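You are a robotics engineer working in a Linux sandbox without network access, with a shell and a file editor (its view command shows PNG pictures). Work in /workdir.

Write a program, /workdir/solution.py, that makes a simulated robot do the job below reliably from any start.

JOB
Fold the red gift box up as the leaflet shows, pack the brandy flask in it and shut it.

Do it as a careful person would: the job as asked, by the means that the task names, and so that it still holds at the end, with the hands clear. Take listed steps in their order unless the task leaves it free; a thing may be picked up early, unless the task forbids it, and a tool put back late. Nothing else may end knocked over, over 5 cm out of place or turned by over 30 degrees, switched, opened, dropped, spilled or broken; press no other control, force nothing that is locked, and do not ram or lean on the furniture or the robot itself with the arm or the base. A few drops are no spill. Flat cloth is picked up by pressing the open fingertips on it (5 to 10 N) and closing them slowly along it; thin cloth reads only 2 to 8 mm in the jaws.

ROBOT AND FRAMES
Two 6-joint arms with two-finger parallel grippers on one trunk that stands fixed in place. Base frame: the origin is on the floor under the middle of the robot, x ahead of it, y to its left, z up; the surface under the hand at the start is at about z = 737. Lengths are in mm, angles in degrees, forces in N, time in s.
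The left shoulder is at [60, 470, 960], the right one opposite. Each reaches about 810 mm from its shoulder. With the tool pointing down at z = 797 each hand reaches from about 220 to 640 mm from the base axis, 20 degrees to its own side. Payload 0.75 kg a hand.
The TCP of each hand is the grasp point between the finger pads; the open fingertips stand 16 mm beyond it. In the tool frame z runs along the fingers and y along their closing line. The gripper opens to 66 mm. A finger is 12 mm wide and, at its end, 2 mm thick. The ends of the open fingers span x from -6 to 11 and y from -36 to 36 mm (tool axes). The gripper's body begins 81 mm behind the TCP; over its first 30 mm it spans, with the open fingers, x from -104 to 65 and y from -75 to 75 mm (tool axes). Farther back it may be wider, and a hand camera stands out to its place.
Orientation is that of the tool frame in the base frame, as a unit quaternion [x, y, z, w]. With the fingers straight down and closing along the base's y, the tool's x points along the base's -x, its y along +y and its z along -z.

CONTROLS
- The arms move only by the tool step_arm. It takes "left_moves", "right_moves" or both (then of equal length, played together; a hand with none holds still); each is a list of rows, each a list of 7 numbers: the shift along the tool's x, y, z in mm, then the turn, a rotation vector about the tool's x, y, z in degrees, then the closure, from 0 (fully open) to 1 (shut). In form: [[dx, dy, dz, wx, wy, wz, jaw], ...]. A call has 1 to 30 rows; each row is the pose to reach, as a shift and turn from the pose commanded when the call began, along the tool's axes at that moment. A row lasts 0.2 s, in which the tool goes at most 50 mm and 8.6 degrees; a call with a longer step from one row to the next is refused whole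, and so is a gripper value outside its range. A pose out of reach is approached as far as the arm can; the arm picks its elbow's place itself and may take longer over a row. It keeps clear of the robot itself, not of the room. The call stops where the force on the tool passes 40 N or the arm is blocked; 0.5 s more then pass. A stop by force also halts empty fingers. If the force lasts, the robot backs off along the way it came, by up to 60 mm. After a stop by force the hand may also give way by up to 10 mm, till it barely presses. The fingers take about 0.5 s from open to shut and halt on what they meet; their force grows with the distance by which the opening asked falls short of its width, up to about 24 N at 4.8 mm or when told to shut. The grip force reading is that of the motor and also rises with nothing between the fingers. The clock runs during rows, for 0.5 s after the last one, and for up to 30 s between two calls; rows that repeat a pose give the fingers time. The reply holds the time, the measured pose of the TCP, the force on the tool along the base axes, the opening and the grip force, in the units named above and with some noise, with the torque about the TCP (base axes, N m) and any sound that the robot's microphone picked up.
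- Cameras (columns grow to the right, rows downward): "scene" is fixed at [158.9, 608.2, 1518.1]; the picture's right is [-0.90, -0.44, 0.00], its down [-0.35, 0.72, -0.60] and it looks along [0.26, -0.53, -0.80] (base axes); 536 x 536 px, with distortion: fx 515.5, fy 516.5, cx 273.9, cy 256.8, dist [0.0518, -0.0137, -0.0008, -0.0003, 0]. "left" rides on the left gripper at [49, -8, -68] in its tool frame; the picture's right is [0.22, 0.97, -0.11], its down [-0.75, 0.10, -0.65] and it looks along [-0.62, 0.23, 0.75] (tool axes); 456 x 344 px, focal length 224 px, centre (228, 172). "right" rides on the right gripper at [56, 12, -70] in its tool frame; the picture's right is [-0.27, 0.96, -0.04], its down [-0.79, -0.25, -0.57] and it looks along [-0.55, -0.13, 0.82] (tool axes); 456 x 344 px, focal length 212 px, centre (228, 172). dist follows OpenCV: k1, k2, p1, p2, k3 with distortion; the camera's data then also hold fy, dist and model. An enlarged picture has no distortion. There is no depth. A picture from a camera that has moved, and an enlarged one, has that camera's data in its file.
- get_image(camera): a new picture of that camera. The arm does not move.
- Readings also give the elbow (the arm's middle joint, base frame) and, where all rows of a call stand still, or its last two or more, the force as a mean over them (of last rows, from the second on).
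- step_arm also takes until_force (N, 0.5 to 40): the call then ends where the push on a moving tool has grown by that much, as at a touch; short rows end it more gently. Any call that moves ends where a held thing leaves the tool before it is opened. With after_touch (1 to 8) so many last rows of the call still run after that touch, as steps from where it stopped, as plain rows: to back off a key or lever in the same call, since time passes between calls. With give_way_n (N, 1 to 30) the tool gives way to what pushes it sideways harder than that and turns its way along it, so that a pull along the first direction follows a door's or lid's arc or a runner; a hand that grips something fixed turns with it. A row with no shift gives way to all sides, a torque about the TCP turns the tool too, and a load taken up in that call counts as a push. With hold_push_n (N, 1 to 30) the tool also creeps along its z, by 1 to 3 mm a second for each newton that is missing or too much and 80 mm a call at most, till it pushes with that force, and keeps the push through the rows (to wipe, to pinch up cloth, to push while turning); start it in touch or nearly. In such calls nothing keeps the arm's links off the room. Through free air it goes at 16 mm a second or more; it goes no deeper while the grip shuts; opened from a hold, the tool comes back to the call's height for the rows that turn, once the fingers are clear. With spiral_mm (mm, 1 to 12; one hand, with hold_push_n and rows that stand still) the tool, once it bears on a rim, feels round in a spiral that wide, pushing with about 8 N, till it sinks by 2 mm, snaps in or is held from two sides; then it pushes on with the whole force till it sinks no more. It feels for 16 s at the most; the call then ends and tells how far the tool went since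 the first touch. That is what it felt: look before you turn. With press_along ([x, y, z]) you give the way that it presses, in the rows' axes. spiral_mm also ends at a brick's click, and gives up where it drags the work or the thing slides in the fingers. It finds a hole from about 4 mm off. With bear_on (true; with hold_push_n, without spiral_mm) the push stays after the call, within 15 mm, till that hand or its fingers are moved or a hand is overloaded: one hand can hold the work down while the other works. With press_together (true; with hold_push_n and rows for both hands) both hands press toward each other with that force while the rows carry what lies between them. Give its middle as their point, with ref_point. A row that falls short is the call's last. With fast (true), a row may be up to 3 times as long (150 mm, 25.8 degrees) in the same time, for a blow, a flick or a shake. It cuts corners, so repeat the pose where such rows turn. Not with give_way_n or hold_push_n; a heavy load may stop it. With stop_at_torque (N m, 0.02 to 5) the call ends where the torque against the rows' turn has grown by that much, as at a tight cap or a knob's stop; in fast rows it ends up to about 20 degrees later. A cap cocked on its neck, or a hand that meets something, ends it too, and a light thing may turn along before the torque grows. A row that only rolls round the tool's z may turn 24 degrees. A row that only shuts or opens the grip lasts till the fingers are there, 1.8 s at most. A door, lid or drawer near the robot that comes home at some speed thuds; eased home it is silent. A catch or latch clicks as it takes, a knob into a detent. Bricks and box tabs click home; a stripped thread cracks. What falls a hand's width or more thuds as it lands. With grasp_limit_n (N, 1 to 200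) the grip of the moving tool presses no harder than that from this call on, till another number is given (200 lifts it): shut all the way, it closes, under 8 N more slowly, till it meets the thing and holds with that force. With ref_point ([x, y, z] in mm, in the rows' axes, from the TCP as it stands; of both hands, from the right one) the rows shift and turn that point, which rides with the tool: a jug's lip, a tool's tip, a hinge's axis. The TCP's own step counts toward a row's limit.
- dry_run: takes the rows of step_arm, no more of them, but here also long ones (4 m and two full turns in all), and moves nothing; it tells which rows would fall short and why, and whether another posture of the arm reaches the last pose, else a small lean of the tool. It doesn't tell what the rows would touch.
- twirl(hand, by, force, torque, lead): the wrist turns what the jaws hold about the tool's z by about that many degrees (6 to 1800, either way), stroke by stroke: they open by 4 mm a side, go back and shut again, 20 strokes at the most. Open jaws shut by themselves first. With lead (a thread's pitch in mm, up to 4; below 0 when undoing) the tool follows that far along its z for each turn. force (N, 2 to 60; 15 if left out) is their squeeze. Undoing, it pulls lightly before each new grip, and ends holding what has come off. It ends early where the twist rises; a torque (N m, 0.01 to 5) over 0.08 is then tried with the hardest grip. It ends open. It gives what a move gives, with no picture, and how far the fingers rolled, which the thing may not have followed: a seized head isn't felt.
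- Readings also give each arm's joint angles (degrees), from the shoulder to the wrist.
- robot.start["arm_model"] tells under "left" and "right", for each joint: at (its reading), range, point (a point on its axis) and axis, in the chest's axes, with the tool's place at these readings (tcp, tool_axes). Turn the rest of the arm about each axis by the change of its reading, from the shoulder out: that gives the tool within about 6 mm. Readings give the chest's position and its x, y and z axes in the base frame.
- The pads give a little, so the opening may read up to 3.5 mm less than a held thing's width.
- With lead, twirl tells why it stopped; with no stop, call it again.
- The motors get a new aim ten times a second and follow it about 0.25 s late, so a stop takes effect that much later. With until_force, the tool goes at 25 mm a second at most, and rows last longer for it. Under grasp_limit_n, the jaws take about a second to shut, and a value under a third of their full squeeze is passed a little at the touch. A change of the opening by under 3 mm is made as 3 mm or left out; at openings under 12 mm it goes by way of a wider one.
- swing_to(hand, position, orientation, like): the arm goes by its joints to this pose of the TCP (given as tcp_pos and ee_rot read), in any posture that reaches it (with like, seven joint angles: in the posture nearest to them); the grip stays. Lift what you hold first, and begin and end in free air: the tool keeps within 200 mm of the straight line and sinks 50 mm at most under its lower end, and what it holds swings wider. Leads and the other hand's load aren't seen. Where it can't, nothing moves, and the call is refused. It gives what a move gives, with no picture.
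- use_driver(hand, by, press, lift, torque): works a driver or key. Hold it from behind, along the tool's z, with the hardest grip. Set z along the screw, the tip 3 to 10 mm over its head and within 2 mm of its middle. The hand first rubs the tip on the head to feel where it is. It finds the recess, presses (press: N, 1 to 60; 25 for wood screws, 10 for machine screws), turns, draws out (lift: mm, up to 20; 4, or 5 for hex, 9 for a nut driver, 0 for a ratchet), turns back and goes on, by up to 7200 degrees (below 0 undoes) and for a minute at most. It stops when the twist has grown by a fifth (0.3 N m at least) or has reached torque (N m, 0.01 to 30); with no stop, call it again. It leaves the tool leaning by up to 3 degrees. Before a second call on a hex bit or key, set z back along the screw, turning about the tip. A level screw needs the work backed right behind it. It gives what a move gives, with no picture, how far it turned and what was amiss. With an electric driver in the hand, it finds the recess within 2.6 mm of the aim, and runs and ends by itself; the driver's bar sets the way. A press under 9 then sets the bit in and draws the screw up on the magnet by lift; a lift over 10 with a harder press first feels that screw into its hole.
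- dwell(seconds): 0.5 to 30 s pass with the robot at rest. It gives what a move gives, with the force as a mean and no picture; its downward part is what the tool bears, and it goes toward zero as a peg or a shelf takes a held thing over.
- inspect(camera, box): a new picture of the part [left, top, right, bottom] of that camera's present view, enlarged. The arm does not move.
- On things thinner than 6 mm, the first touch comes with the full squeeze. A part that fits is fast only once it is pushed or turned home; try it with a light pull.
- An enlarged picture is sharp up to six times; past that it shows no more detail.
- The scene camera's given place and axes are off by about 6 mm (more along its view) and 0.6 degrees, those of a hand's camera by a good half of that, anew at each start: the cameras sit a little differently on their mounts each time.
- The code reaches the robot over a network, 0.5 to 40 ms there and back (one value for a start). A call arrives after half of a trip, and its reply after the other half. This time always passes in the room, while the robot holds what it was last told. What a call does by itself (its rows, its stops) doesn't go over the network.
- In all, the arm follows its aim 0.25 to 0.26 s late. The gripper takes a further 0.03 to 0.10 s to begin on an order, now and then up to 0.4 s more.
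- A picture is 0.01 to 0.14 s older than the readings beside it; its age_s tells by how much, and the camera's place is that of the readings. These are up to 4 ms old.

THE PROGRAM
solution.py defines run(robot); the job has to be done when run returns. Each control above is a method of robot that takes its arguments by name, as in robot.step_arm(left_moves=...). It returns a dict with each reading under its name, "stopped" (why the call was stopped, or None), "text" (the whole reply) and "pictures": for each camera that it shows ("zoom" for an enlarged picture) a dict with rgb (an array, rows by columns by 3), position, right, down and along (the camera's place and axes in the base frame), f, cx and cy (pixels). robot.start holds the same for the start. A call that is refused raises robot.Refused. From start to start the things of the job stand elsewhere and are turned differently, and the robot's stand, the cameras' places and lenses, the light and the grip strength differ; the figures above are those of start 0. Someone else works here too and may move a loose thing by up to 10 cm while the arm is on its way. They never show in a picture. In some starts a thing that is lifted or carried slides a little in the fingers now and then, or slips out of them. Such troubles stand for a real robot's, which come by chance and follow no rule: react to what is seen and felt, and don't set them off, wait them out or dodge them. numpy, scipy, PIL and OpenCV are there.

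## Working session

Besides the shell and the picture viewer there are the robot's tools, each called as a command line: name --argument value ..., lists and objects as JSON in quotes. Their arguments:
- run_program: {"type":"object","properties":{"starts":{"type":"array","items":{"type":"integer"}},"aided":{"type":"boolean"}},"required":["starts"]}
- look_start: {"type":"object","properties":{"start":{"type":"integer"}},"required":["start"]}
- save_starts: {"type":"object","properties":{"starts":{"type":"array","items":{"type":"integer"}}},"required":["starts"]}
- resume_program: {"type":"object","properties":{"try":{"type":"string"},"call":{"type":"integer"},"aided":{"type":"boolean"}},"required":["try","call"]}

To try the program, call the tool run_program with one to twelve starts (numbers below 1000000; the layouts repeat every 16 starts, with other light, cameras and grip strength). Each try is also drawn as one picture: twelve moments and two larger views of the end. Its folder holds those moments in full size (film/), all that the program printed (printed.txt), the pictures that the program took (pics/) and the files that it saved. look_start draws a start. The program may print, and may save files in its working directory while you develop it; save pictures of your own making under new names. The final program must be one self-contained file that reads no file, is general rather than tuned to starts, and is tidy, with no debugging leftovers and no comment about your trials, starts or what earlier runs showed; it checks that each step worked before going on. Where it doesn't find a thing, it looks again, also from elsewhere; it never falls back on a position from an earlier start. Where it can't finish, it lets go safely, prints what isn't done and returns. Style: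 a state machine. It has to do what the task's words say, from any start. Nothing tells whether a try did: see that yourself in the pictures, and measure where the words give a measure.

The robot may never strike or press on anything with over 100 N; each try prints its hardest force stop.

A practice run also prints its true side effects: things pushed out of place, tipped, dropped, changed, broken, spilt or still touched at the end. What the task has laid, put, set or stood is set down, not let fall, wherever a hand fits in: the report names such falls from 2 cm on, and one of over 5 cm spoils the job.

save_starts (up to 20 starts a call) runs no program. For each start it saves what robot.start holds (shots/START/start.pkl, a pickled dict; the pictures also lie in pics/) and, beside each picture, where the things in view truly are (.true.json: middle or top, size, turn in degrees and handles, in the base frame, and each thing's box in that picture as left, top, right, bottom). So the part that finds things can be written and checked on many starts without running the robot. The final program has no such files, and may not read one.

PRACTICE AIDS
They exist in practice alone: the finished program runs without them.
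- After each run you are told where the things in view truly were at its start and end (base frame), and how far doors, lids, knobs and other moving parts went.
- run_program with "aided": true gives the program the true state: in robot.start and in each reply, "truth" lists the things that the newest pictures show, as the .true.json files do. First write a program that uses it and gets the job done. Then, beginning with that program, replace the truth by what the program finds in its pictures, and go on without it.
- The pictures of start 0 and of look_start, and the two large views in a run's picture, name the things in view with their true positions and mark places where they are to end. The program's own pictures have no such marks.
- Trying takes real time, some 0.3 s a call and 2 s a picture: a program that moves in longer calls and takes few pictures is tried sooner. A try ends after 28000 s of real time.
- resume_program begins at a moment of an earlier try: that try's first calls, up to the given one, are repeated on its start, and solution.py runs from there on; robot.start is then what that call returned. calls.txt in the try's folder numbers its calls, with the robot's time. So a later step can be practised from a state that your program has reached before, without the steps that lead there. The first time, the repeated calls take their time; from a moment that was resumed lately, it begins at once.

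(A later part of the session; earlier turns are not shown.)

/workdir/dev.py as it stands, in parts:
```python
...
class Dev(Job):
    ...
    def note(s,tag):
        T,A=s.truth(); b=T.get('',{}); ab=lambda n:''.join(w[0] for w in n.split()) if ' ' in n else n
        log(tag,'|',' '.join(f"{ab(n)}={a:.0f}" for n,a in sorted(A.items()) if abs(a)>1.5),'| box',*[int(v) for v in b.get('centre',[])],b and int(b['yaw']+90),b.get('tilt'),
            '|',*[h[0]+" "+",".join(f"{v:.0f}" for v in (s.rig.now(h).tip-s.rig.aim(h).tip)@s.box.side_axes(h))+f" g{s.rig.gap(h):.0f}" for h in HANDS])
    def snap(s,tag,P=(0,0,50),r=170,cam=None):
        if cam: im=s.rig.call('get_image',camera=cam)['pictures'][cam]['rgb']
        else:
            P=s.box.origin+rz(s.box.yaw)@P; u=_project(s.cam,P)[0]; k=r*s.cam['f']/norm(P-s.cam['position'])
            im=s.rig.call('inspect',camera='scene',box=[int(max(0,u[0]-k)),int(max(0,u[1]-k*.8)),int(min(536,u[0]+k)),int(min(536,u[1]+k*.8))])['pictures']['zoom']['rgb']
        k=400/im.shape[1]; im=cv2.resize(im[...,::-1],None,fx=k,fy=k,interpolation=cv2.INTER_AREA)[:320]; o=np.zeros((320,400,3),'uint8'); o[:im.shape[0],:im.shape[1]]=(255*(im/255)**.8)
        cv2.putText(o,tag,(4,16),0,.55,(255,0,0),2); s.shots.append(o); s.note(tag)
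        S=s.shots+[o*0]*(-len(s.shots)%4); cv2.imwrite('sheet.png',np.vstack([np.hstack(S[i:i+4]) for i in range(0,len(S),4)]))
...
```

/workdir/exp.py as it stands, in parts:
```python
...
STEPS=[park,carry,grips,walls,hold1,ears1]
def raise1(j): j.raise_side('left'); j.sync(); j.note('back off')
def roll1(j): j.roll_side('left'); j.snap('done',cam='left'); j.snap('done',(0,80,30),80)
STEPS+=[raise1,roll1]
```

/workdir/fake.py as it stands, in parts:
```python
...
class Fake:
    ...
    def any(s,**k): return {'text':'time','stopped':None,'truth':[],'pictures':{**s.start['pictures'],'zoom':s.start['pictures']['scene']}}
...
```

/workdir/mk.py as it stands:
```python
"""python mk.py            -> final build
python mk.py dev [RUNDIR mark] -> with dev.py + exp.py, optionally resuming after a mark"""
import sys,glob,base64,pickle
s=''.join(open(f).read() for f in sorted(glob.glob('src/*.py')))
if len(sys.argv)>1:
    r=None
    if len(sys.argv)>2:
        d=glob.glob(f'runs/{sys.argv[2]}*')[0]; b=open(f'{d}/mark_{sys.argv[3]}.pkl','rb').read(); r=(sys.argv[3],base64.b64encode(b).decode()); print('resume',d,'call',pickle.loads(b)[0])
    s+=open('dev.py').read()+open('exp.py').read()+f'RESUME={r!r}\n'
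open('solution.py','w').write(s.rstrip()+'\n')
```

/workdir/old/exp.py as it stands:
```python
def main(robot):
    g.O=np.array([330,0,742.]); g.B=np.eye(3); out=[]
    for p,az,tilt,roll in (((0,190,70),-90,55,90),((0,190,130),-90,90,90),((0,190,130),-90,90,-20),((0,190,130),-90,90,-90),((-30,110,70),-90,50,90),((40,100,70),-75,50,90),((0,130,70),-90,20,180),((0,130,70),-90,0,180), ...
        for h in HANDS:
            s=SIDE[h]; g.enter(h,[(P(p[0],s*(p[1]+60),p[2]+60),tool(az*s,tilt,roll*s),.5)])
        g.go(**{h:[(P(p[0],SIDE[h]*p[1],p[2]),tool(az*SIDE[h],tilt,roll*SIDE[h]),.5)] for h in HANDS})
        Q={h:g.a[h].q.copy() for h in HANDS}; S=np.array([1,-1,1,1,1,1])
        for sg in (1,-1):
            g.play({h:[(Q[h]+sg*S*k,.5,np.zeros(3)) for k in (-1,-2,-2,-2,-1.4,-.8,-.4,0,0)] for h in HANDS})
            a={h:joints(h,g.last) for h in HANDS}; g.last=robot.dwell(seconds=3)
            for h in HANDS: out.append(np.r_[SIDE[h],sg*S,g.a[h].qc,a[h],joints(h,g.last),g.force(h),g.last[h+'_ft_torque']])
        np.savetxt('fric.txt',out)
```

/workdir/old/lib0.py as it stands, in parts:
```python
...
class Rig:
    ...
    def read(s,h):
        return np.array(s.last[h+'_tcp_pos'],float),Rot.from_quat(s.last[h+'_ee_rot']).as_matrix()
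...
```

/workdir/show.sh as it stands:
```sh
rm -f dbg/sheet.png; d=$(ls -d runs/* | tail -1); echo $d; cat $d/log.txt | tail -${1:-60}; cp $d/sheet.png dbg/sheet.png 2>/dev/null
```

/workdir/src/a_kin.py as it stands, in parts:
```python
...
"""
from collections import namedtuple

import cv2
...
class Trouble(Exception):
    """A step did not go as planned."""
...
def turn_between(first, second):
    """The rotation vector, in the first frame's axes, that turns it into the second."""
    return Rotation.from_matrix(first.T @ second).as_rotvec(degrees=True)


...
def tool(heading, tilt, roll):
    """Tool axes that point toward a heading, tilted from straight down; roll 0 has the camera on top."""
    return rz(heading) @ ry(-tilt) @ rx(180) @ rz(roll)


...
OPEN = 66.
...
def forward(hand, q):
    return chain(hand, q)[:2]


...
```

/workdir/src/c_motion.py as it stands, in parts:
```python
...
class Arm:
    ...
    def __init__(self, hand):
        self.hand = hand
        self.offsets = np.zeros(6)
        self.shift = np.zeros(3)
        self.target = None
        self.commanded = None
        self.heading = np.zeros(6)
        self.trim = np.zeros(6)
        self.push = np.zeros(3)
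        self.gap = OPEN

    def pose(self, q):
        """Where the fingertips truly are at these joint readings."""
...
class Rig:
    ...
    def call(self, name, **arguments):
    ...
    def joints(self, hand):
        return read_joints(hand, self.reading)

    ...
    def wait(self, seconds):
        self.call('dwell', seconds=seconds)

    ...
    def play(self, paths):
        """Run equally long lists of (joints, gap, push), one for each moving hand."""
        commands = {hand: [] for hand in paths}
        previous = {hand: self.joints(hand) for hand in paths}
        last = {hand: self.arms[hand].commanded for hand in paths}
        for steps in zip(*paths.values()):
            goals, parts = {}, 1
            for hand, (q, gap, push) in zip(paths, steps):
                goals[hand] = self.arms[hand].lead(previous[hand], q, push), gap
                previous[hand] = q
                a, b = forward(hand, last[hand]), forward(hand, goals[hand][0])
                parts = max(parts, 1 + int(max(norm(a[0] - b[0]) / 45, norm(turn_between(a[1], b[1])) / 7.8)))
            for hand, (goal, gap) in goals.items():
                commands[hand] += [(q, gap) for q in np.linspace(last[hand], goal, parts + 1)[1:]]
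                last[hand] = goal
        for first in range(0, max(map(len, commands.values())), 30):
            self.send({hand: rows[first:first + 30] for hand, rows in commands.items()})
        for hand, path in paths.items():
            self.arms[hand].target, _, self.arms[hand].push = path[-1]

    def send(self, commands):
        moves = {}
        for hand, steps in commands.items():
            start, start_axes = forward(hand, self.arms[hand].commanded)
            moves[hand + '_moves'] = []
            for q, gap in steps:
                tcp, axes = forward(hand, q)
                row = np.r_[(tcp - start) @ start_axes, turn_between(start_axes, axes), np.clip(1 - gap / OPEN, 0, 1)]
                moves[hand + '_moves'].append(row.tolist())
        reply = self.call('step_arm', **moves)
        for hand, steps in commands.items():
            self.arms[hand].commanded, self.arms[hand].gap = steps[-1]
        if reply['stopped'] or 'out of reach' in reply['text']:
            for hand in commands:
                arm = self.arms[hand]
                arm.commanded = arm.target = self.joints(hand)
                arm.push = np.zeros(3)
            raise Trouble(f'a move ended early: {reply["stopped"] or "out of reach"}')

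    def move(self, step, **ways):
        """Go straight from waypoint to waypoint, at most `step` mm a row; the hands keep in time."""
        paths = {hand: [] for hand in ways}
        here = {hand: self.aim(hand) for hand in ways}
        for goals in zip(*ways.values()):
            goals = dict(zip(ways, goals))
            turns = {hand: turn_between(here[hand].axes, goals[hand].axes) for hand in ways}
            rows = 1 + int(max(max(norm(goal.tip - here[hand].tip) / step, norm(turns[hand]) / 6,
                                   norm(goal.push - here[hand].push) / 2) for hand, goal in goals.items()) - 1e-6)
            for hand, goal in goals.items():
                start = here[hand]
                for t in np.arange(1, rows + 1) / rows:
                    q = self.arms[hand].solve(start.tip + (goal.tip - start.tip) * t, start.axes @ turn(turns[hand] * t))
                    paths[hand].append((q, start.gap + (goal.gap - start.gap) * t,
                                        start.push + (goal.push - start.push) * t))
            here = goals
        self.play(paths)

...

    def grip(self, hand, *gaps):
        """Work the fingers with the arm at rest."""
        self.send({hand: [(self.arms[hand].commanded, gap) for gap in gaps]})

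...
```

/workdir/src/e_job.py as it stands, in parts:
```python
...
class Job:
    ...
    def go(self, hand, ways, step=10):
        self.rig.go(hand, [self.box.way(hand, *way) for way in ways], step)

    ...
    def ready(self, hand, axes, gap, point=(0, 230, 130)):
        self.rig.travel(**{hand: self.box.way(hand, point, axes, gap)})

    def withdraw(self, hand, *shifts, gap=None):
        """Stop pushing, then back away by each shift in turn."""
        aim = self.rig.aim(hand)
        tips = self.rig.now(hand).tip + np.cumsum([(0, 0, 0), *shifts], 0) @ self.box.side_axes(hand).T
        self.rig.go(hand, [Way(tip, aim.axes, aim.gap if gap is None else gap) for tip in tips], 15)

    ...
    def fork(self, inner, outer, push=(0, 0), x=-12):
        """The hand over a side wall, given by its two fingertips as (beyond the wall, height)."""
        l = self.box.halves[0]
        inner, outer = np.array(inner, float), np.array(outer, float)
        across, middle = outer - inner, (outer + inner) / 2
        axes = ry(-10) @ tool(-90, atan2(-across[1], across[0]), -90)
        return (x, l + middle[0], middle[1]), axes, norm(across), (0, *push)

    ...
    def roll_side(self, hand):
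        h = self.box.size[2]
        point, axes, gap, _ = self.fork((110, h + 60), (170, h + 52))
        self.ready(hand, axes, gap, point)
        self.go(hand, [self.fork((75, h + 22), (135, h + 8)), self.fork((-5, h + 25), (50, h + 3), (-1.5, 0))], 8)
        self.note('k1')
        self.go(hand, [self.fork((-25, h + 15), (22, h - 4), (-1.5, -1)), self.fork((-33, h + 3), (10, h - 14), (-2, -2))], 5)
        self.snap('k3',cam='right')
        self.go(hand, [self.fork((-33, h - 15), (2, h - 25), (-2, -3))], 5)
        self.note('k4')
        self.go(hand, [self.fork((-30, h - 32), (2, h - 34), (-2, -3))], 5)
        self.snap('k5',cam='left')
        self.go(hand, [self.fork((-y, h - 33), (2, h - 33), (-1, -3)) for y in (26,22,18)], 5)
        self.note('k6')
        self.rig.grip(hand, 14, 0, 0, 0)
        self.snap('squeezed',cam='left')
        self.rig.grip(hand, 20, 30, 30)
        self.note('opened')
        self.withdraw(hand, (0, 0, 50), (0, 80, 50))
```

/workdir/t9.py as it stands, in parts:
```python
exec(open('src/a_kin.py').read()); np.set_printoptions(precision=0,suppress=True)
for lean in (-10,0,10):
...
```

resume_program --try "029_start1" --call 89 --aided true

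```text
start 1: the program ran to its end; ended at 273 s after 6 calls; force stops 0; side effects: gift box front is still touched; gift box left side is still touched; gift box left inner is still touched; picture: runs/030_start1/film.png
truly, at the start (base frame, mm): red gift box middle [386.0, -28.0, 744.0], turned -104.0 degrees; brandy flask middle [417.0, -240.0, 755.0], turned -163.0 degrees; red gift box inside top [390.0, -29.0, 745.0], turned -104.0 degrees; red gift box left front ear middle [345.0, 97.0, 744.0], turned to -0.0 degrees (shut 90.0, open 0.0); red gift box left outer wall middle [414.0, 85.0, 744.0], turned to -0.0 degrees (shut 90.0, open 0.0); red gift box left wall top middle [420.0, 110.0, 744.0], turned to 0.0 degrees (shut 90.0, open 0.0); red gift box left inner wall middle [426.0, 134.0, 744.0], turned to 0.0 degrees (shut 90.0, open 0.0); red gift box front wall middle [317.0, -11.0, 744.0], turned to 0.0 degrees (shut 90.0, open 0.0); red gift box left back ear middle [481.0, 63.0, 744.0], turned to 0.0 degrees (shut 90.0, open 0.0); red gift box back wall middle [456.0, -46.0, 744.0], turned to -0.0 degrees (shut 90.0, open 0.0); red gift box left lid wing middle [548.0, 33.0, 744.0], turned to 0.0 degrees (shut 90.0, open 0.0); red gift box right inner wall middle [346.0, -191.0, 744.0], turned to 0.0 degrees (shut 90.0, open 0.0); red gift box right front ear middle [291.0, -120.0, 744.0], turned to -0.0 degrees (shut 90.0, open 0.0); red gift box right back ear middle [427.0, -154.0, 744.0], turned to 0.0 degrees (shut 90.0, open 0.0); red gift box right wall top middle [352.0, -167.0, 744.0], turned to 0.0 degrees (shut 90.0, open 0.0); red gift box right outer wall middle [358.0, -142.0, 744.0], turned to -0.0 degrees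 (shut 90.0, open 0.0)
truly, at the end (base frame, mm): red gift box middle [346.0, -11.0, 744.0], turned -90.0 degrees; brandy flask middle [501.0, -333.0, 755.0], turned -162.0 degrees; red gift box inside top [350.0, -11.0, 745.0], turned -90.0 degrees; red gift box left front ear middle [317.0, 78.0, 766.0], turned to 95.1 degrees (shut 90.0, open 0.0); red gift box left inner wall middle [346.0, 67.0, 776.0], turned to 98.7 degrees (shut 90.0, open 0.0); red gift box left outer wall middle [346.0, 83.0, 766.0], turned to 88.6 degrees (shut 90.0, open 0.0); red gift box left wall top middle [346.0, 81.0, 791.0], turned to 47.3 degrees (shut 90.0, open 0.0); red gift box left back ear middle [381.0, 79.0, 770.0], turned to 89.7 degrees (shut 90.0, open 0.0); red gift box front wall middle [295.0, -11.0, 766.0], turned to 86.8 degrees (shut 90.0, open 0.0); red gift box right front ear middle [295.0, -123.0, 765.0], turned to 1.3 degrees (shut 90.0, open 0.0); red gift box right outer wall middle [345.0, -128.0, 744.0], turned to 0.5 degrees (shut 90.0, open 0.0); red gift box back wall middle [401.0, -12.0, 766.0], turned to 74.7 degrees (shut 90.0, open 0.0); red gift box left lid wing middle [420.0, 87.0, 834.0], turned to 0.0 degrees (shut 90.0, open 0.0); red gift box right back ear middle [401.0, -123.0, 764.0], turned to -1.4 degrees (shut 90.0, open 0.0); red gift box lid middle [419.0, -12.0, 833.0], turned to 0.5 degrees (shut 90.0, open 0.0); red gift box right lid wing middle [418.0, -110.0, 834.0], turned to 1.0 degrees (shut 90.0, open 0.0)
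truly, parts that move: red gift box left front ear turns from 90 (shut) to 0 (open) degrees: -0 at the start, -0 to 110.6 on the way, 95.1 at the end; red gift box left outer wall turns from 90 (shut) to 0 (open) degrees: -0 at the start, -0 to 91.4 on the way, 88.6 at the end; red gift box left wall top turns from 90 (shut) to 0 (open) degrees: 0 at the start, 0 to 65.3 on the way, 47.3 at the end; red gift box left inner wall turns from 90 (shut) to 0 (open) degrees: 0 at the start, 0 to 98.7 on the way, 98.7 at the end; red gift box front wall turns from 90 (shut) to 0 (open) degrees: 0 at the start, 0 to 86.8 on the way, 86.8 at the end; red gift box left back ear turns from 90 (shut) to 0 (open) degrees: 0 at the start, 0 to 101.7 on the way, 89.7 at the end; red gift box back wall turns from 90 (shut) to 0 (open) degrees: -0 at the start, -0 to 74.7 on the way, 74.7 at the end; red gift box left lid wing turns from 90 (shut) to 0 (open) degrees: 0 at the start, 0 to 0 on the way, 0 at the end
```

```bash
cd /workdir && sh show.sh
```

```text
runs/030_start1
k1 | back=74 front=86 lbe=92 lfe=101 li=14 lo=91 lt=8 | box 346 -10 744 0 0 | l -1,1,-0 g61 r 4,-3,11 g3
k3 | back=75 front=86 lbe=102 lfe=109 li=26 lo=91 lt=65 | box 346 -10 744 0 0 | l -0,-3,2 g46 r 4,-3,11 g3
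k4 | back=74 front=86 lbe=99 lfe=111 li=65 lo=91 lt=59 | box 346 -10 744 0 0 | l 0,-1,3 g37 r 4,-3,11 g3
  TEXT 95 ['stopped in row 3 (left hand): the held thing left the tool; the commanded pose is now the measured one']
lf.play(paths)
    ~~~~~~~~~^^^^^^^
  File "solution.py", line 377, in play
    self.send({hand: rows[first:first + 30] for hand, rows in commands.items()})
    ~~~~~~~~~^^^^^^^^^^^^^^^^^^^^^^^^^^^^^^^^^^^^^^^^^^^^^^^^^^^^^^^^^^^^^^^^^^^
  File "solution.py", line 398, in send
    raise Trouble(f'a move ended early: {reply["stopped"] or "out of reach"}')
<run_path>.Trouble: a move ended early: stopped in row 3 (left hand): the held thing left the tool; the commanded pose is now the measured one
```

View /workdir/dbg/sheet.png

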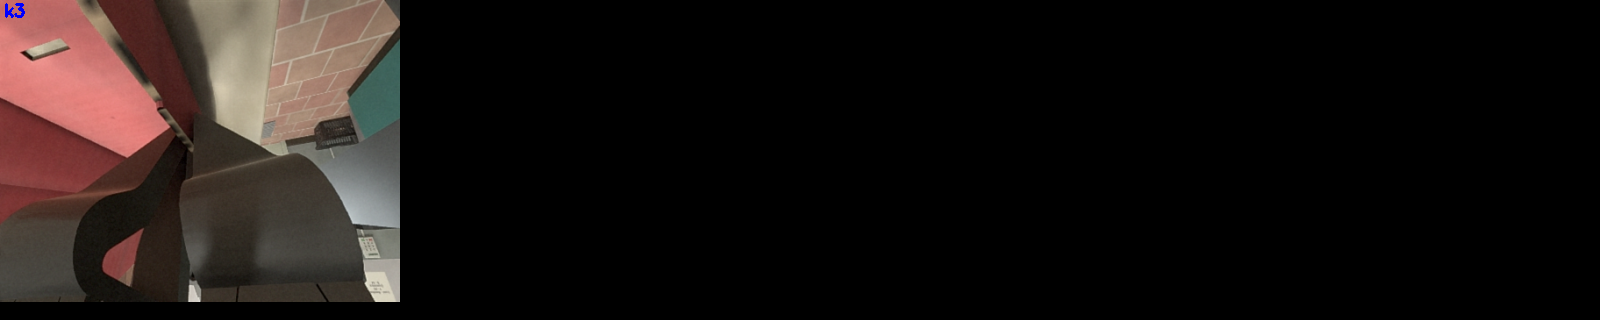

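```bash
cd /workdir && python - <<'E'
s=open('src/c_motion.py').read()
s=s.replace("""        for first in range(0, max(map(len, commands.values())), 30):
            self.send({hand: rows[first:first + 30] for hand, rows in commands.items()})
        for hand, path""","""        self.send(commands)
        for hand, path""")
a=s.index("    def send(self"); b=s.index("    def move(self")
s=s[:a]+'''    def send(self, commands):
        """Send lists of (joints, gap) in as many calls as it takes."""
        while any(commands.values()):
            done = self.step({hand: rows[:30] for hand, rows in commands.items()})
            commands = {hand: rows[done:] for hand, rows in commands.items()}

    def step(self, commands):
        """Make one call and tell how many rows it got through."""
        moves = {}
        for hand, rows in commands.items():
            start, start_axes = forward(hand, self.arms[hand].commanded)
            moves[hand + '_moves'] = []
            for q, gap in rows:
                tcp, axes = forward(hand, q)
                row = np.r_[(tcp - start) @ start_axes, turn_between(start_axes, axes), np.clip(1 - gap / OPEN, 0, 1)]
                moves[hand + '_moves'].append(row.tolist())
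        reply = self.call('step_arm', **moves)
        stop = reply['stopped'] or ('out of reach' if 'out of reach' in reply['text'] else '')
        for hand, rows in commands.items():
            arm = self.arms[hand]
            arm.commanded, arm.gap = rows[-1]
            if stop:
                arm.commanded = arm.target = self.joints(hand)
                arm.push = np.zeros(3)
        if not stop:
            return len(rows)
        # A flap that slides off the fingers is taken for a lost load.
        if 'left the tool' in stop and not any(self.arms[hand].loaded for hand in commands):
            done = int(re.search(r'row (\\d+)', stop)[1])
            self.send({hand: [(q, rows[done - 1][1]) for q in np.linspace(self.arms[hand].commanded, rows[done - 1][0], 4)[1:]]
                       for hand, rows in commands.items()})
            return done
        raise Trouble(f'a move ended early: {stop}')

'''+s[b:]
s=s.replace("        self.gap = OPEN\n","        self.gap = OPEN\n        self.loaded = False\n")
open('src/c_motion.py','w').write(s)
s=open('src/a_kin.py').read()
s=s.replace("from collections import namedtuple\n","import re\nfrom collections import namedtuple\n")
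open('src/a_kin.py','w').write(s)
s=open('src/e_job.py').read()
s=s.replace("self.snap('k3',cam='right')","self.note('k3')")
open('src/e_job.py','w').write(s)
E
python mk.py dev 029 raise1 && python fake.py
```

```text
resume runs/029_start1 call 89
k1 ; k3 ; k4 ; k5 ; k6 ; squeezed ; opened ; done ; done ; #roll1 ; 
```

resume_program --try "029_start1" --call 89 --aided true

```text
start 1: the program ran to its end; ended at 282 s after 14 calls; force stops 0; side effects: gift box front is still touched; picture: runs/031_start1/film.png
truly, at the start (base frame, mm): red gift box middle [386.0, -28.0, 744.0], turned -104.0 degrees; brandy flask middle [417.0, -240.0, 755.0], turned -163.0 degrees; red gift box inside top [390.0, -29.0, 745.0], turned -104.0 degrees; red gift box left front ear middle [345.0, 97.0, 744.0], turned to -0.0 degrees (shut 90.0, open 0.0); red gift box left outer wall middle [414.0, 85.0, 744.0], turned to -0.0 degrees (shut 90.0, open 0.0); red gift box left wall top middle [420.0, 110.0, 744.0], turned to 0.0 degrees (shut 90.0, open 0.0); red gift box left inner wall middle [426.0, 134.0, 744.0], turned to 0.0 degrees (shut 90.0, open 0.0); red gift box front wall middle [317.0, -11.0, 744.0], turned to 0.0 degrees (shut 90.0, open 0.0); red gift box left back ear middle [481.0, 63.0, 744.0], turned to 0.0 degrees (shut 90.0, open 0.0); red gift box back wall middle [456.0, -46.0, 744.0], turned to -0.0 degrees (shut 90.0, open 0.0); red gift box left lid wing middle [548.0, 33.0, 744.0], turned to 0.0 degrees (shut 90.0, open 0.0); red gift box right inner wall middle [346.0, -191.0, 744.0], turned to 0.0 degrees (shut 90.0, open 0.0); red gift box right front ear middle [291.0, -120.0, 744.0], turned to -0.0 degrees (shut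 90.0, open 0.0); red gift box right back ear middle [427.0, -154.0, 744.0], turned to 0.0 degrees (shut 90.0, open 0.0); red gift box right wall top middle [352.0, -167.0, 744.0], turned to 0.0 degrees (shut 90.0, open 0.0); red gift box right outer wall middle [358.0, -142.0, 744.0], turned to -0.0 degrees (shut 90.0, open 0.0)
truly, at the end (base frame, mm): red gift box middle [348.0, -10.0, 746.0], turned -90.0 degrees; brandy flask middle [501.0, -333.0, 755.0], turned -162.0 degrees; red gift box inside top [352.0, -10.0, 747.0], turned -90.0 degrees; red gift box front wall middle [298.0, -11.0, 768.0], turned to 86.7 degrees (shut 90.0, open 0.0); red gift box right front ear middle [298.0, -123.0, 765.0], turned to 1.3 degrees (shut 90.0, open 0.0); red gift box right outer wall middle [348.0, -127.0, 744.0], turned to 1.3 degrees (shut 90.0, open 0.0); red gift box left inner wall middle [349.0, 91.0, 801.0], turned to 65.5 degrees (shut 90.0, open 0.0); red gift box left wall top middle [349.0, 110.0, 788.0], turned to 32.5 degrees (shut 90.0, open 0.0); red gift box right wall top middle [348.0, -153.0, 744.0], turned to 1.2 degrees (shut 90.0, open 0.0); red gift box left lid wing middle [419.0, 86.0, 839.0], turned to 0.0 degrees (shut 90.0, open 0.0); red gift box back wall middle [403.0, -11.0, 768.0], turned to 76.8 degrees (shut 90.0, open 0.0); red gift box right back ear middle [403.0, -123.0, 764.0], turned to -1.4 degrees (shut 90.0, open 0.0); red gift box right inner wall middle [348.0, -177.0, 748.0], turned to 10.3 degrees (shut 90.0, open 0.0); red gift box left outer wall middle [349.0, 97.0, 766.0], turned to 52.6 degrees (shut 90.0, open 0.0); red gift box left front ear middle [319.0, 80.0, 770.0], turned to 90.1 degrees (shut 90.0, open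 0.0); red gift box right lid wing middle [418.0, -111.0, 835.0], turned to 1.0 degrees (shut 90.0, open 0.0)
truly, parts that move: red gift box left front ear turns from 90 (shut) to 0 (open) degrees: -0 at the start, -0 to 110.1 on the way, 90.1 at the end; red gift box left outer wall turns from 90 (shut) to 0 (open) degrees: -0 at the start, -0 to 91.4 on the way, 52.6 at the end; red gift box left wall top turns from 90 (shut) to 0 (open) degrees: 0 at the start, 0 to 65.3 on the way, 32.5 at the end; red gift box left inner wall turns from 90 (shut) to 0 (open) degrees: 0 at the start, 0 to 123.3 on the way, 65.5 at the end; red gift box front wall turns from 90 (shut) to 0 (open) degrees: 0 at the start, 0 to 87.3 on the way, 86.7 at the end; red gift box left back ear turns from 90 (shut) to 0 (open) degrees: 0 at the start, 0 to 101.7 on the way, 88.9 at the end; red gift box back wall turns from 90 (shut) to 0 (open) degrees: -0 at the start, -0 to 76.9 on the way, 76.8 at the end; red gift box left lid wing turns from 90 (shut) to 0 (open) degrees: 0 at the start, 0 to 0 on the way, 0 at the end
```

```bash
cd /workdir && sh show.sh
```

```text
runs/031_start1
k1 | back=74 front=86 lbe=92 lfe=101 li=14 lo=91 lt=8 ri=10 | box 346 -10 744 0 0 | l -1,1,-0 g61 r 4,-3,11 g3
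k3 | back=75 front=86 lbe=102 lfe=109 li=26 lo=91 lt=65 | box 346 -10 744 0 0 | l -0,-3,2 g46 r 4,-3,11 g3
k4 | back=75 front=86 lbe=99 lfe=110 li=65 lo=91 lt=59 ri=10 | box 346 -10 744 0 0 | l 0,-1,3 g37 r 4,-3,11 g3
  TEXT 94 ['stopped in row 3 (left hand): the held thing left the tool; the commanded pose is now the measured one']
k5 | back=75 front=87 lbe=90 lfe=95 li=97 lo=88 lt=49 | box 346 -11 744 0 0 | l 1,-1,3 g31 r 4,-3,11 g3
k6 | back=75 front=87 lbe=89 lfe=92 li=110 lo=89 lt=48 | box 348 -11 745 0 1 | l 3,-2,7 g22 r 6,-2,12 g3
squeezed | back=77 front=87 lbe=90 lfe=90 li=123 lo=91 lt=52 | box 350 -12 745 -1 1 | l 6,2,6 g10 r 8,-1,12 g3
opened | back=77 front=86 lbe=89 lfe=90 li=108 lo=89 lt=44 | box 348 -11 744 0 0 | l 4,-2,7 g30 r 7,-2,12 g3
done | back=77 front=87 lfe=90 li=66 lo=53 lt=32 ri=10 | box 348 -10 746 0 1 | l 2,-4,9 g31 r 7,-2,12 g3
done | back=77 front=87 lfe=90 li=66 lo=53 lt=32 ri=10 | box 348 -10 746 0 1 | l 2,-4,9 g31 r 7,-2,12 g3
MARK roll1 103
```

View /workdir/dbg/sheet.png

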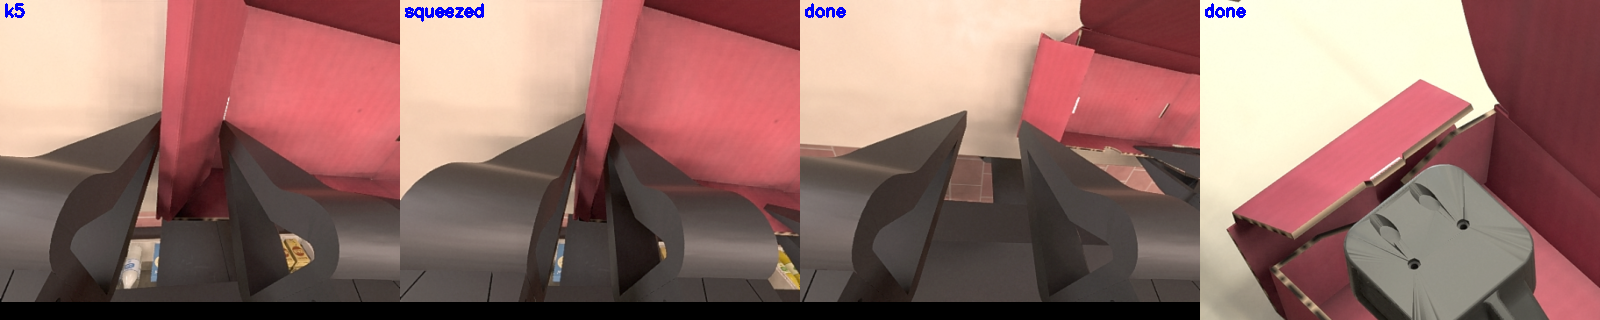

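```bash
cd /workdir
python - <<'E'
s=open('src/e_job.py').read()
a=s.index("        self.note('k1')")
s=s[:a]+'''        self.go(hand, [self.fork((-25, h + 15), (22, h - 4), (-1.5, -1)), self.fork((-33, h + 3), (10, h - 14), (-2, -2)),
                       self.fork((-33, h - 15), (2, h - 25), (-2, -3)), self.fork((-30, h - 32), (2, h - 34), (-2, -3))]
                + [self.fork((-y, h - 35), (2, h - 35), (-1, -3)) for y in (26, 22, 18)], 5)
'''
open('src/e_job.py','w').write(s)
s=open('src/c_motion.py').read()
s=s.replace("def send(self, commands):","def send(self, commands, **options):").replace("rows[:30] for hand, rows in commands.items()})","rows[:30] for hand, rows in commands.items()}, options)").replace("def step(self, commands):","def step(self, commands, options):").replace("self.call('step_arm', **moves)","self.call('step_arm', **moves, **options)")
s=s.replace("def grip(self, hand, *gaps):","def grip(self, hand, *gaps, **options):").replace("for gap in gaps]})","for gap in gaps]}, **options)")
open('src/c_motion.py','w').write(s)
s=open('exp.py').read()
s=s[:s.index('def roll1')]+'''def roll1(j): j.roll_side('left'); j.note('rolled')
def pull1(j):
    l,w,h=j.box.halves
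    j.go('left',[j.fork((-12,h-35),(2,h-35),(0,-3))]); j.rig.grip('left',0,0,0,0,0,grasp_limit_n=10); j.note('clamped')
    j.rig.grip('right',20,40,40); j.note('let go'); j.withdraw('right',(0,30,60),(0,80,60))
    A=tool(-90,60,0); j.ready('right',A,OPEN,(w+35,150,230)); j.go('right',[((w+40,20,205),A,OPEN),((w+40,10,165),A,OPEN)]); j.snap('astride',(0,0,100),200)
    for x in (w-10,w-30,w-45,w-60): j.go('right',[((x,10,165),A,OPEN)],5); j.note(f'pull{x-w}')
    j.snap('pulled',(0,0,100),200)
def relax(j):
    for i in range(3):
        j.rig.grip('left',15,15,15); j.note('open'); j.rig.grip('left',0,0,0,0,0); j.note('shut')
    j.snap('x',cam='left')
STEPS+=[raise1,roll1,pull1,relax]
'''
open('exp.py','w').write(s)
E
python mk.py dev 029 raise1 && python fake.py
```

```text
resume runs/029_start1 call 89
rolled ; #roll1 ; clamped ; let go ; astride ; pull-10.0 ; pull-30.0 ; pull-45.0 ; pull-60.0 ; pulled ; #pull1 ; open ; shut ; open ; shut ; open ; shut ; x ; #relax ; 
```

resume_program --try "029_start1" --call 89 --aided true

```text
start 1: the program ran to its end; ended at 311 s after 23 calls; force stops 0; side effects: gift box flap is still touched; gift box left side is still touched; gift box left inner is still touched; picture: runs/032_start1/film.png
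truly, at the start (base frame, mm): red gift box middle [386.0, -28.0, 744.0], turned -104.0 degrees; brandy flask middle [417.0, -240.0, 755.0], turned -163.0 degrees; red gift box inside top [390.0, -29.0, 745.0], turned -104.0 degrees; red gift box left front ear middle [345.0, 97.0, 744.0], turned to -0.0 degrees (shut 90.0, open 0.0); red gift box left outer wall middle [414.0, 85.0, 744.0], turned to -0.0 degrees (shut 90.0, open 0.0); red gift box left wall top middle [420.0, 110.0, 744.0], turned to 0.0 degrees (shut 90.0, open 0.0); red gift box left inner wall middle [426.0, 134.0, 744.0], turned to 0.0 degrees (shut 90.0, open 0.0); red gift box front wall middle [317.0, -11.0, 744.0], turned to 0.0 degrees (shut 90.0, open 0.0); red gift box left back ear middle [481.0, 63.0, 744.0], turned to 0.0 degrees (shut 90.0, open 0.0); red gift box back wall middle [456.0, -46.0, 744.0], turned to -0.0 degrees (shut 90.0, open 0.0); red gift box left lid wing middle [548.0, 33.0, 744.0], turned to 0.0 degrees (shut 90.0, open 0.0); red gift box right inner wall middle [346.0, -191.0, 744.0], turned to 0.0 degrees (shut 90.0, open 0.0); red gift box right front ear middle [291.0, -120.0, 744.0], turned to -0.0 degrees (shut 90.0, open 0.0); red gift box right back ear middle [427.0, -154.0, 744.0], turned to 0.0 degrees (shut 90.0, open 0.0); red gift box right wall top middle [352.0, -167.0, 744.0], turned to 0.0 degrees (shut 90.0, open 0.0); red gift box right outer wall middle [358.0, -142.0, 744.0], turned to -0.0 degrees (shut 90.0, open 0.0)
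truly, at the end (base frame, mm): red gift box middle [337.0, -8.0, 745.0], turned -93.0 degrees; brandy flask middle [501.0, -333.0, 755.0], turned -162.0 degrees; red gift box inside top [340.0, -8.0, 746.0], turned -93.0 degrees; red gift box left outer wall middle [341.0, 86.0, 767.0], turned to 90.6 degrees (shut 90.0, open 0.0); red gift box left inner wall middle [341.0, 80.0, 771.0], turned to 120.3 degrees (shut 90.0, open 0.0); red gift box left front ear middle [309.0, 84.0, 769.0], turned to 89.9 degrees (shut 90.0, open 0.0); red gift box left wall top middle [341.0, 83.0, 791.0], turned to 59.1 degrees (shut 90.0, open 0.0); red gift box left back ear middle [369.0, 81.0, 766.0], turned to 89.9 degrees (shut 90.0, open 0.0); red gift box tuck flap middle [370.0, -10.0, 903.0], turned to 1.5 degrees (shut 90.0, open 0.0); red gift box lid middle [378.0, -10.0, 837.0], turned to 4.4 degrees (shut 90.0, open 0.0); red gift box left lid wing middle [384.0, 88.0, 838.0], turned to -2.0 degrees (shut 90.0, open 0.0); red gift box front wall middle [283.0, -5.0, 766.0], turned to 80.1 degrees (shut 90.0, open 0.0); red gift box back wall middle [385.0, -11.0, 768.0], turned to 91.4 degrees (shut 90.0, open 0.0); red gift box right lid wing middle [373.0, -109.0, 838.0], turned to 1.0 degrees (shut 90.0, open 0.0); red gift box right back ear middle [379.0, -122.0, 767.0], turned to -1.4 degrees (shut 90.0, open 0.0); red gift box right front ear middle [278.0, -117.0, 765.0], turned to 1.3 degrees (shut 90.0, open 0.0)
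truly, parts that move: red gift box left front ear turns from 90 (shut) to 0 (open) degrees: -0 at the start, -0 to 100.7 on the way, 89.9 at the end; red gift box left outer wall turns from 90 (shut) to 0 (open) degrees: -0 at the start, -0 to 91 on the way, 90.6 at the end; red gift box left wall top turns from 90 (shut) to 0 (open) degrees: 0 at the start, 0 to 61.4 on the way, 59.1 at the end; red gift box left inner wall turns from 90 (shut) to 0 (open) degrees: 0 at the start, 0 to 120.4 on the way, 120.3 at the end; red gift box front wall turns from 90 (shut) to 0 (open) degrees: 0 at the start, 0 to 86.6 on the way, 80.1 at the end; red gift box left back ear turns from 90 (shut) to 0 (open) degrees: 0 at the start, 0 to 92 on the way, 89.9 at the end; red gift box back wall turns from 90 (shut) to 0 (open) degrees: -0 at the start, -0 to 91.4 on the way, 91.4 at the end; red gift box left lid wing turns from 90 (shut) to 0 (open) degrees: 0 at the start, -2 to 0 on the way, -2 at the end
```

```bash
cd /workdir && sh show.sh
```

```text
runs/032_start1
rolled | back=75 front=87 lbe=89 lfe=92 li=109 lo=89 lt=49 ri=10 | box 346 -11 744 0 0 | l 2,-2,6 g22 r 4,-3,11 g3
MARK roll1 92
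clamped | back=77 front=87 lbe=89 lfe=91 li=113 lo=89 lt=51 ri=10 | box 346 -11 744 0 0 | l 2,-3,6 g18 r 4,-3,11 g3
let go | back=78 front=80 lbe=89 lfe=89 li=113 lo=90 lt=52 ri=10 | box 346 -11 744 0 0 | l 2,-2,5 g17 r -2,4,-1 g40
astride | back=81 front=80 lbe=90 lfe=90 li=119 lo=90 lt=60 | box 346 -11 744 0 0 | l 2,1,3 g9 r -1,1,-1 g66
pull-10.0 | back=81 front=80 lbe=90 lfe=90 li=119 lo=90 lt=60 lid=2 | box 346 -11 744 0 0 | l 2,1,3 g9 r 2,1,-0 g66
pull-30.0 | back=81 front=80 lbe=90 lfe=90 li=119 lo=90 lt=61 lid=9 | box 346 -11 744 -1 0 | l 2,1,2 g9 r 4,2,0 g66
pull-45.0 | back=81 front=80 lbe=90 lfe=90 li=119 lo=90 lt=61 lid=13 | box 343 -12 744 -2 0 | l 2,1,2 g9 r 7,3,0 g66
pull-60.0 | back=91 front=80 lbe=90 lfe=90 li=118 lo=90 lt=61 lid=8 | box 343 -12 744 -2 0 | l 2,1,2 g9 r 5,1,1 g66
pulled | back=91 front=80 lbe=90 lfe=90 li=118 lo=90 lt=61 lid=8 | box 343 -12 744 -2 0 | l 2,1,2 g9 r 5,1,1 g66
MARK pull1 105
open | back=91 front=80 lbe=90 lfe=90 li=119 lo=90 lt=53 lid=4 | box 333 -8 744 -6 0 | l 0,2,-1 g15 r 2,0,1 g66
shut | back=91 front=80 lbe=90 lfe=90 li=120 lo=91 lt=59 lid=4 | box 336 -10 745 -4 1 | l 1,3,-2 g9 r 2,0,1 g66
open | back=91 front=80 lbe=90 lfe=90 li=118 lo=90 lt=54 lid=4 | box 334 -7 744 -5 0 | l 0,3,-2 g15 r 2,0,1 g66
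shut | back=91 front=80 lbe=90 lfe=90 li=120 lo=91 lt=59 lid=4 | box 336 -9 745 -4 1 | l 0,4,-2 g9 r 2,0,1 g66
open | back=91 front=80 lbe=90 lfe=90 li=118 lo=90 lt=54 lid=3 | box 334 -7 744 -5 1 | l 1,3,-2 g15 r 2,0,1 g66
shut | back=91 front=80 lbe=90 lfe=90 li=120 lo=91 lt=59 lw=-2 lid=4 | box 337 -8 745 -3 1 | l -0,4,-3 g9 r 1,0,1 g66
x | back=91 front=80 lbe=90 lfe=90 li=120 lo=91 lt=59 lw=-2 lid=4 | box 337 -8 745 -3 1 | l -0,4,-3 g9 r 1,0,1 g66
MARK relax 112
```

View /workdir/dbg/sheet.png

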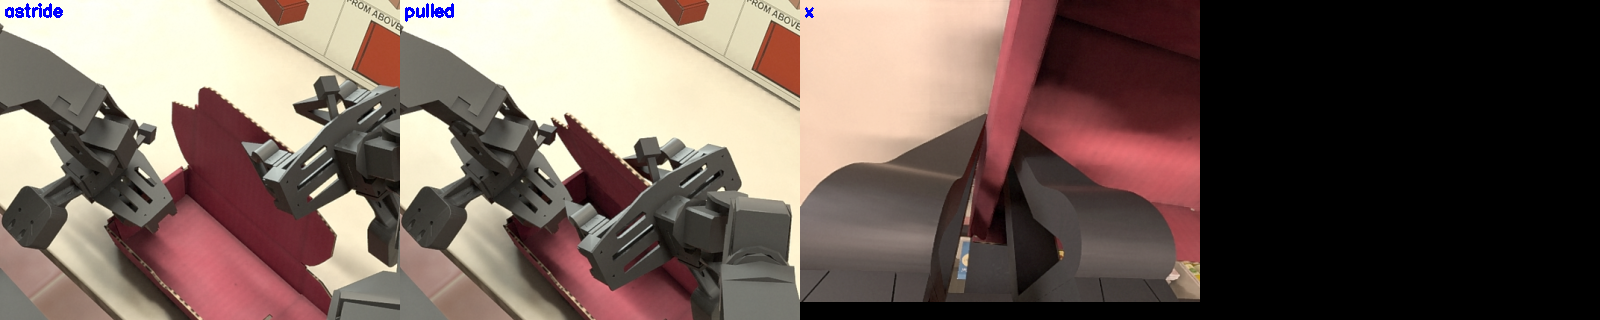

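```bash
cd /workdir && python - <<'E'
s=open('exp.py').read()
s=s[:s.index('def pull1')]+'''def knead(j):
    l,w,h=j.box.halves
    j.go('left',[j.fork((-12,h-35),(2,h-35),(0,-3))]); j.note('a')
    j.rig.grip('left',0,0,0); j.note('shut'); j.rig.wait(4); j.note('4s')
    for i in range(3):
        j.rig.grip('left',18,18,18); j.note('open'); j.rig.grip('left',0,0,0,0,0); j.note('shut')
    j.go('left',[j.fork((-3.01,h-38),(-3,h-38),(0,-15))]); j.note('press')
    for i in range(2):
        j.go('left',[j.fork((-3.01+d,h-38),(-3+d,h-38),(0,-15)) for d in (8,-8,8,-8,0)],5); j.note('rock')
    j.snap('x',cam='left')
    j.rig.grip('left',25,25,25); j.note('open')
STEPS+=[raise1,roll1,knead]
'''
open('exp.py','w').write(s)
E
python mk.py dev 032 roll1 && python fake.py
```

```text
resume runs/032_start1 call 92
a ; shut ; 4s ; open ; shut ; open ; shut ; open ; shut ; press ; rock ; rock ; x ; open ; #knead ; 
```

resume_program --try "032_start1" --call 92 --aided true

```text
start 1: the program ran to its end; ended at 299 s after 14 calls; force stops 0; side effects: gift box is still touched; gift box front is still touched; gift box left inner is still touched; picture: runs/033_start1/film.png
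truly, at the start (base frame, mm): red gift box middle [386.0, -28.0, 744.0], turned -104.0 degrees; brandy flask middle [417.0, -240.0, 755.0], turned -163.0 degrees; red gift box inside top [390.0, -29.0, 745.0], turned -104.0 degrees; red gift box left front ear middle [345.0, 97.0, 744.0], turned to -0.0 degrees (shut 90.0, open 0.0); red gift box left outer wall middle [414.0, 85.0, 744.0], turned to -0.0 degrees (shut 90.0, open 0.0); red gift box left wall top middle [420.0, 110.0, 744.0], turned to 0.0 degrees (shut 90.0, open 0.0); red gift box left inner wall middle [426.0, 134.0, 744.0], turned to 0.0 degrees (shut 90.0, open 0.0); red gift box front wall middle [317.0, -11.0, 744.0], turned to 0.0 degrees (shut 90.0, open 0.0); red gift box left back ear middle [481.0, 63.0, 744.0], turned to 0.0 degrees (shut 90.0, open 0.0); red gift box back wall middle [456.0, -46.0, 744.0], turned to -0.0 degrees (shut 90.0, open 0.0); red gift box left lid wing middle [548.0, 33.0, 744.0], turned to 0.0 degrees (shut 90.0, open 0.0); red gift box right inner wall middle [346.0, -191.0, 744.0], turned to 0.0 degrees (shut 90.0, open 0.0); red gift box right front ear middle [291.0, -120.0, 744.0], turned to -0.0 degrees (shut 90.0, open 0.0); red gift box right back ear middle [427.0, -154.0, 744.0], turned to 0.0 degrees (shut 90.0, open 0.0); red gift box right wall top middle [352.0, -167.0, 744.0], turned to 0.0 degrees (shut 90.0, open 0.0); red gift box right outer wall middle [358.0, -142.0, 744.0], turned to -0.0 degrees (shut 90.0, open 0.0)
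truly, at the end (base frame, mm): red gift box middle [344.0, -9.0, 744.0], turned -90.0 degrees; brandy flask middle [501.0, -333.0, 755.0], turned -162.0 degrees; red gift box inside top [348.0, -9.0, 745.0], turned -90.0 degrees; red gift box left outer wall middle [343.0, 85.0, 766.0], turned to 90.0 degrees (shut 90.0, open 0.0); red gift box left inner wall middle [344.0, 76.0, 771.0], turned to 116.4 degrees (shut 90.0, open 0.0); red gift box left wall top middle [344.0, 82.0, 791.0], turned to 56.3 degrees (shut 90.0, open 0.0); red gift box left back ear middle [375.0, 82.0, 768.0], turned to 89.5 degrees (shut 90.0, open 0.0); red gift box front wall middle [294.0, -10.0, 766.0], turned to 86.8 degrees (shut 90.0, open 0.0); red gift box right front ear middle [295.0, -122.0, 765.0], turned to 1.3 degrees (shut 90.0, open 0.0); red gift box right outer wall middle [345.0, -126.0, 744.0], turned to 0.5 degrees (shut 90.0, open 0.0); red gift box left lid wing middle [407.0, 90.0, 836.0], turned to 0.0 degrees (shut 90.0, open 0.0); red gift box back wall middle [397.0, -9.0, 766.0], turned to 80.7 degrees (shut 90.0, open 0.0); red gift box right back ear middle [398.0, -121.0, 765.0], turned to -1.4 degrees (shut 90.0, open 0.0); red gift box right lid wing middle [409.0, -107.0, 836.0], turned to 1.0 degrees (shut 90.0, open 0.0); red gift box lid middle [408.0, -9.0, 835.0], turned to 0.5 degrees (shut 90.0, open 0.0); red gift box tuck flap middle [418.0, -9.0, 901.0], turned to 1.4 degrees (shut 90.0, open 0.0)
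truly, parts that move: red gift box left front ear turns from 90 (shut) to 0 (open) degrees: -0 at the start, -0 to 100.7 on the way, 89.7 at the end; red gift box left outer wall turns from 90 (shut) to 0 (open) degrees: -0 at the start, -0 to 91 on the way, 90 at the end; red gift box left wall top turns from 90 (shut) to 0 (open) degrees: 0 at the start, 0 to 61.8 on the way, 56.3 at the end; red gift box left inner wall turns from 90 (shut) to 0 (open) degrees: 0 at the start, 0 to 123.2 on the way, 116.4 at the end; red gift box front wall turns from 90 (shut) to 0 (open) degrees: 0 at the start, 0 to 86.8 on the way, 86.8 at the end; red gift box left back ear turns from 90 (shut) to 0 (open) degrees: 0 at the start, 0 to 92 on the way, 89.5 at the end; red gift box back wall turns from 90 (shut) to 0 (open) degrees: -0 at the start, -0 to 80.7 on the way, 80.7 at the end; red gift box left lid wing turns from 90 (shut) to 0 (open) degrees: 0 at the start, 0 to 0 on the way, 0 at the end
```

```bash
cd /workdir && sh show.sh
```

```text
runs/033_start1
a | back=76 front=87 lbe=89 lfe=91 li=114 lo=90 lt=51 ri=10 | box 346 -11 744 0 0 | l 2,-2,6 g17 r 4,-3,11 g3
shut | back=77 front=87 lbe=90 lfe=90 li=123 lo=91 lt=55 ri=10 | box 346 -11 744 0 0 | l 2,1,4 g9 r 4,-3,11 g3
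4s | back=80 front=87 lbe=90 lfe=90 li=121 lo=91 lt=58 ri=10 | box 346 -11 744 0 0 | l 2,2,4 g8 r 4,-3,11 g3
open | back=80 front=87 lbe=90 lfe=90 li=119 lo=90 lt=53 ri=10 | box 346 -11 744 0 0 | l 2,1,0 g18 r 4,-3,11 g3
shut | back=80 front=87 lbe=90 lfe=90 li=122 lo=91 lt=58 ri=10 | box 346 -11 744 0 0 | l 2,2,-0 g8 r 4,-3,11 g3
open | back=80 front=87 lbe=90 lfe=90 li=117 lo=90 lt=54 ri=10 | box 346 -11 744 0 0 | l 1,0,-1 g18 r 4,-3,11 g3
shut | back=80 front=87 lbe=90 lfe=90 li=122 lo=91 lt=58 ri=10 | box 346 -11 744 0 0 | l 1,2,-1 g8 r 4,-3,11 g3
open | back=80 front=87 lbe=90 lfe=90 li=118 lo=90 lt=55 ri=10 | box 346 -11 744 0 0 | l 1,1,-1 g18 r 4,-3,11 g3
shut | back=80 front=87 lbe=90 lfe=90 li=121 lo=91 lt=58 ri=10 | box 346 -10 744 0 0 | l 1,2,-1 g8 r 4,-3,11 g3
press | back=80 front=87 lbe=90 lfe=90 li=120 lo=90 lt=59 ri=10 | box 346 -10 744 0 0 | l 1,-0,2 g8 r 4,-3,11 g3
rock | back=80 front=87 lbe=90 lfe=90 li=118 lo=90 lt=61 ri=10 | box 344 -9 744 0 0 | l -1,1,1 g8 r 3,-4,11 g3
rock | back=81 front=87 lbe=90 lfe=90 li=118 lo=90 lt=62 ri=10 | box 344 -9 744 0 0 | l -1,1,1 g8 r 3,-4,11 g3
x | back=81 front=87 lbe=90 lfe=90 li=118 lo=90 lt=62 | box 344 -9 744 0 0 | l -1,1,1 g8 r 3,-4,11 g3
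open | back=81 front=87 lbe=90 lfe=90 li=116 lo=90 lt=56 | box 344 -9 744 0 0 | l -2,4,-3 g25 r 3,-4,11 g3
MARK knead 106
```

```bash
cd /workdir && python - <<'E'
s=open('exp.py').read()
s=s[:s.index('def knead')]+'''def knead(j):
    l,w,h=j.box.halves
    j.go('left',[j.fork((-12,h-35),(2,h-35),(0,-3),x=-20)]); j.rig.grip('left',0,0,0); j.rig.wait(3); j.note('3s')
    j.rig.grip('right',20,40,40); j.note('let go'); j.withdraw('right',(0,30,60),(0,80,60))
    A=tool(-75,68,0); j.ready('right',A,0,(-10,60,110)); j.go('right',[((15,20-l,h+25),A,0),((18,-l-2,h+15),A,0)]); j.snap('over',(0,40,60),120)
def press(j):
    l,w,h=j.box.halves; A=tool(-75,68,0)
    for f in (3,6,10,15,22): j.go('right',[((18,-l-2,h+4),A,0,(0,0,-f))],4); j.note(f'press{f}')
    j.snap('x',cam='right')
    j.rig.grip('left',16,16,16); j.note('open'); j.rig.grip('left',0,0,0,0); j.note('shut'); j.snap('x',cam='right'); j.withdraw('right',(0,0,20),(0,100,40)); j.note('off')
    j.rig.grip('left',40,40,40); j.snap('open',cam='left')
STEPS+=[raise1,roll1,knead,press]
'''
open('exp.py','w').write(s)
E
python mk.py dev 032 roll1 && python fake.py
```

```text
resume runs/032_start1 call 92
3s ; let go ; !! {'rtable': 4, 'hands': -12} ; over ; #knead ; !! {'rtable': -7, 'hands': -12} ; press3 ; !! {'rtable': -7, 'hands': -12} ; press6 ; !! {'rtable': -7, 'hands': -12} ; press10 ; !! {'rtable': -7, 'hands': -12} ; press15 ; !! {'rtable': -7, 'hands': -12} ; press22 ; x ; open ; shut ; x ; !! {'rtable': -7, 'hands': -12} ; off ; open ; #press ; 
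```

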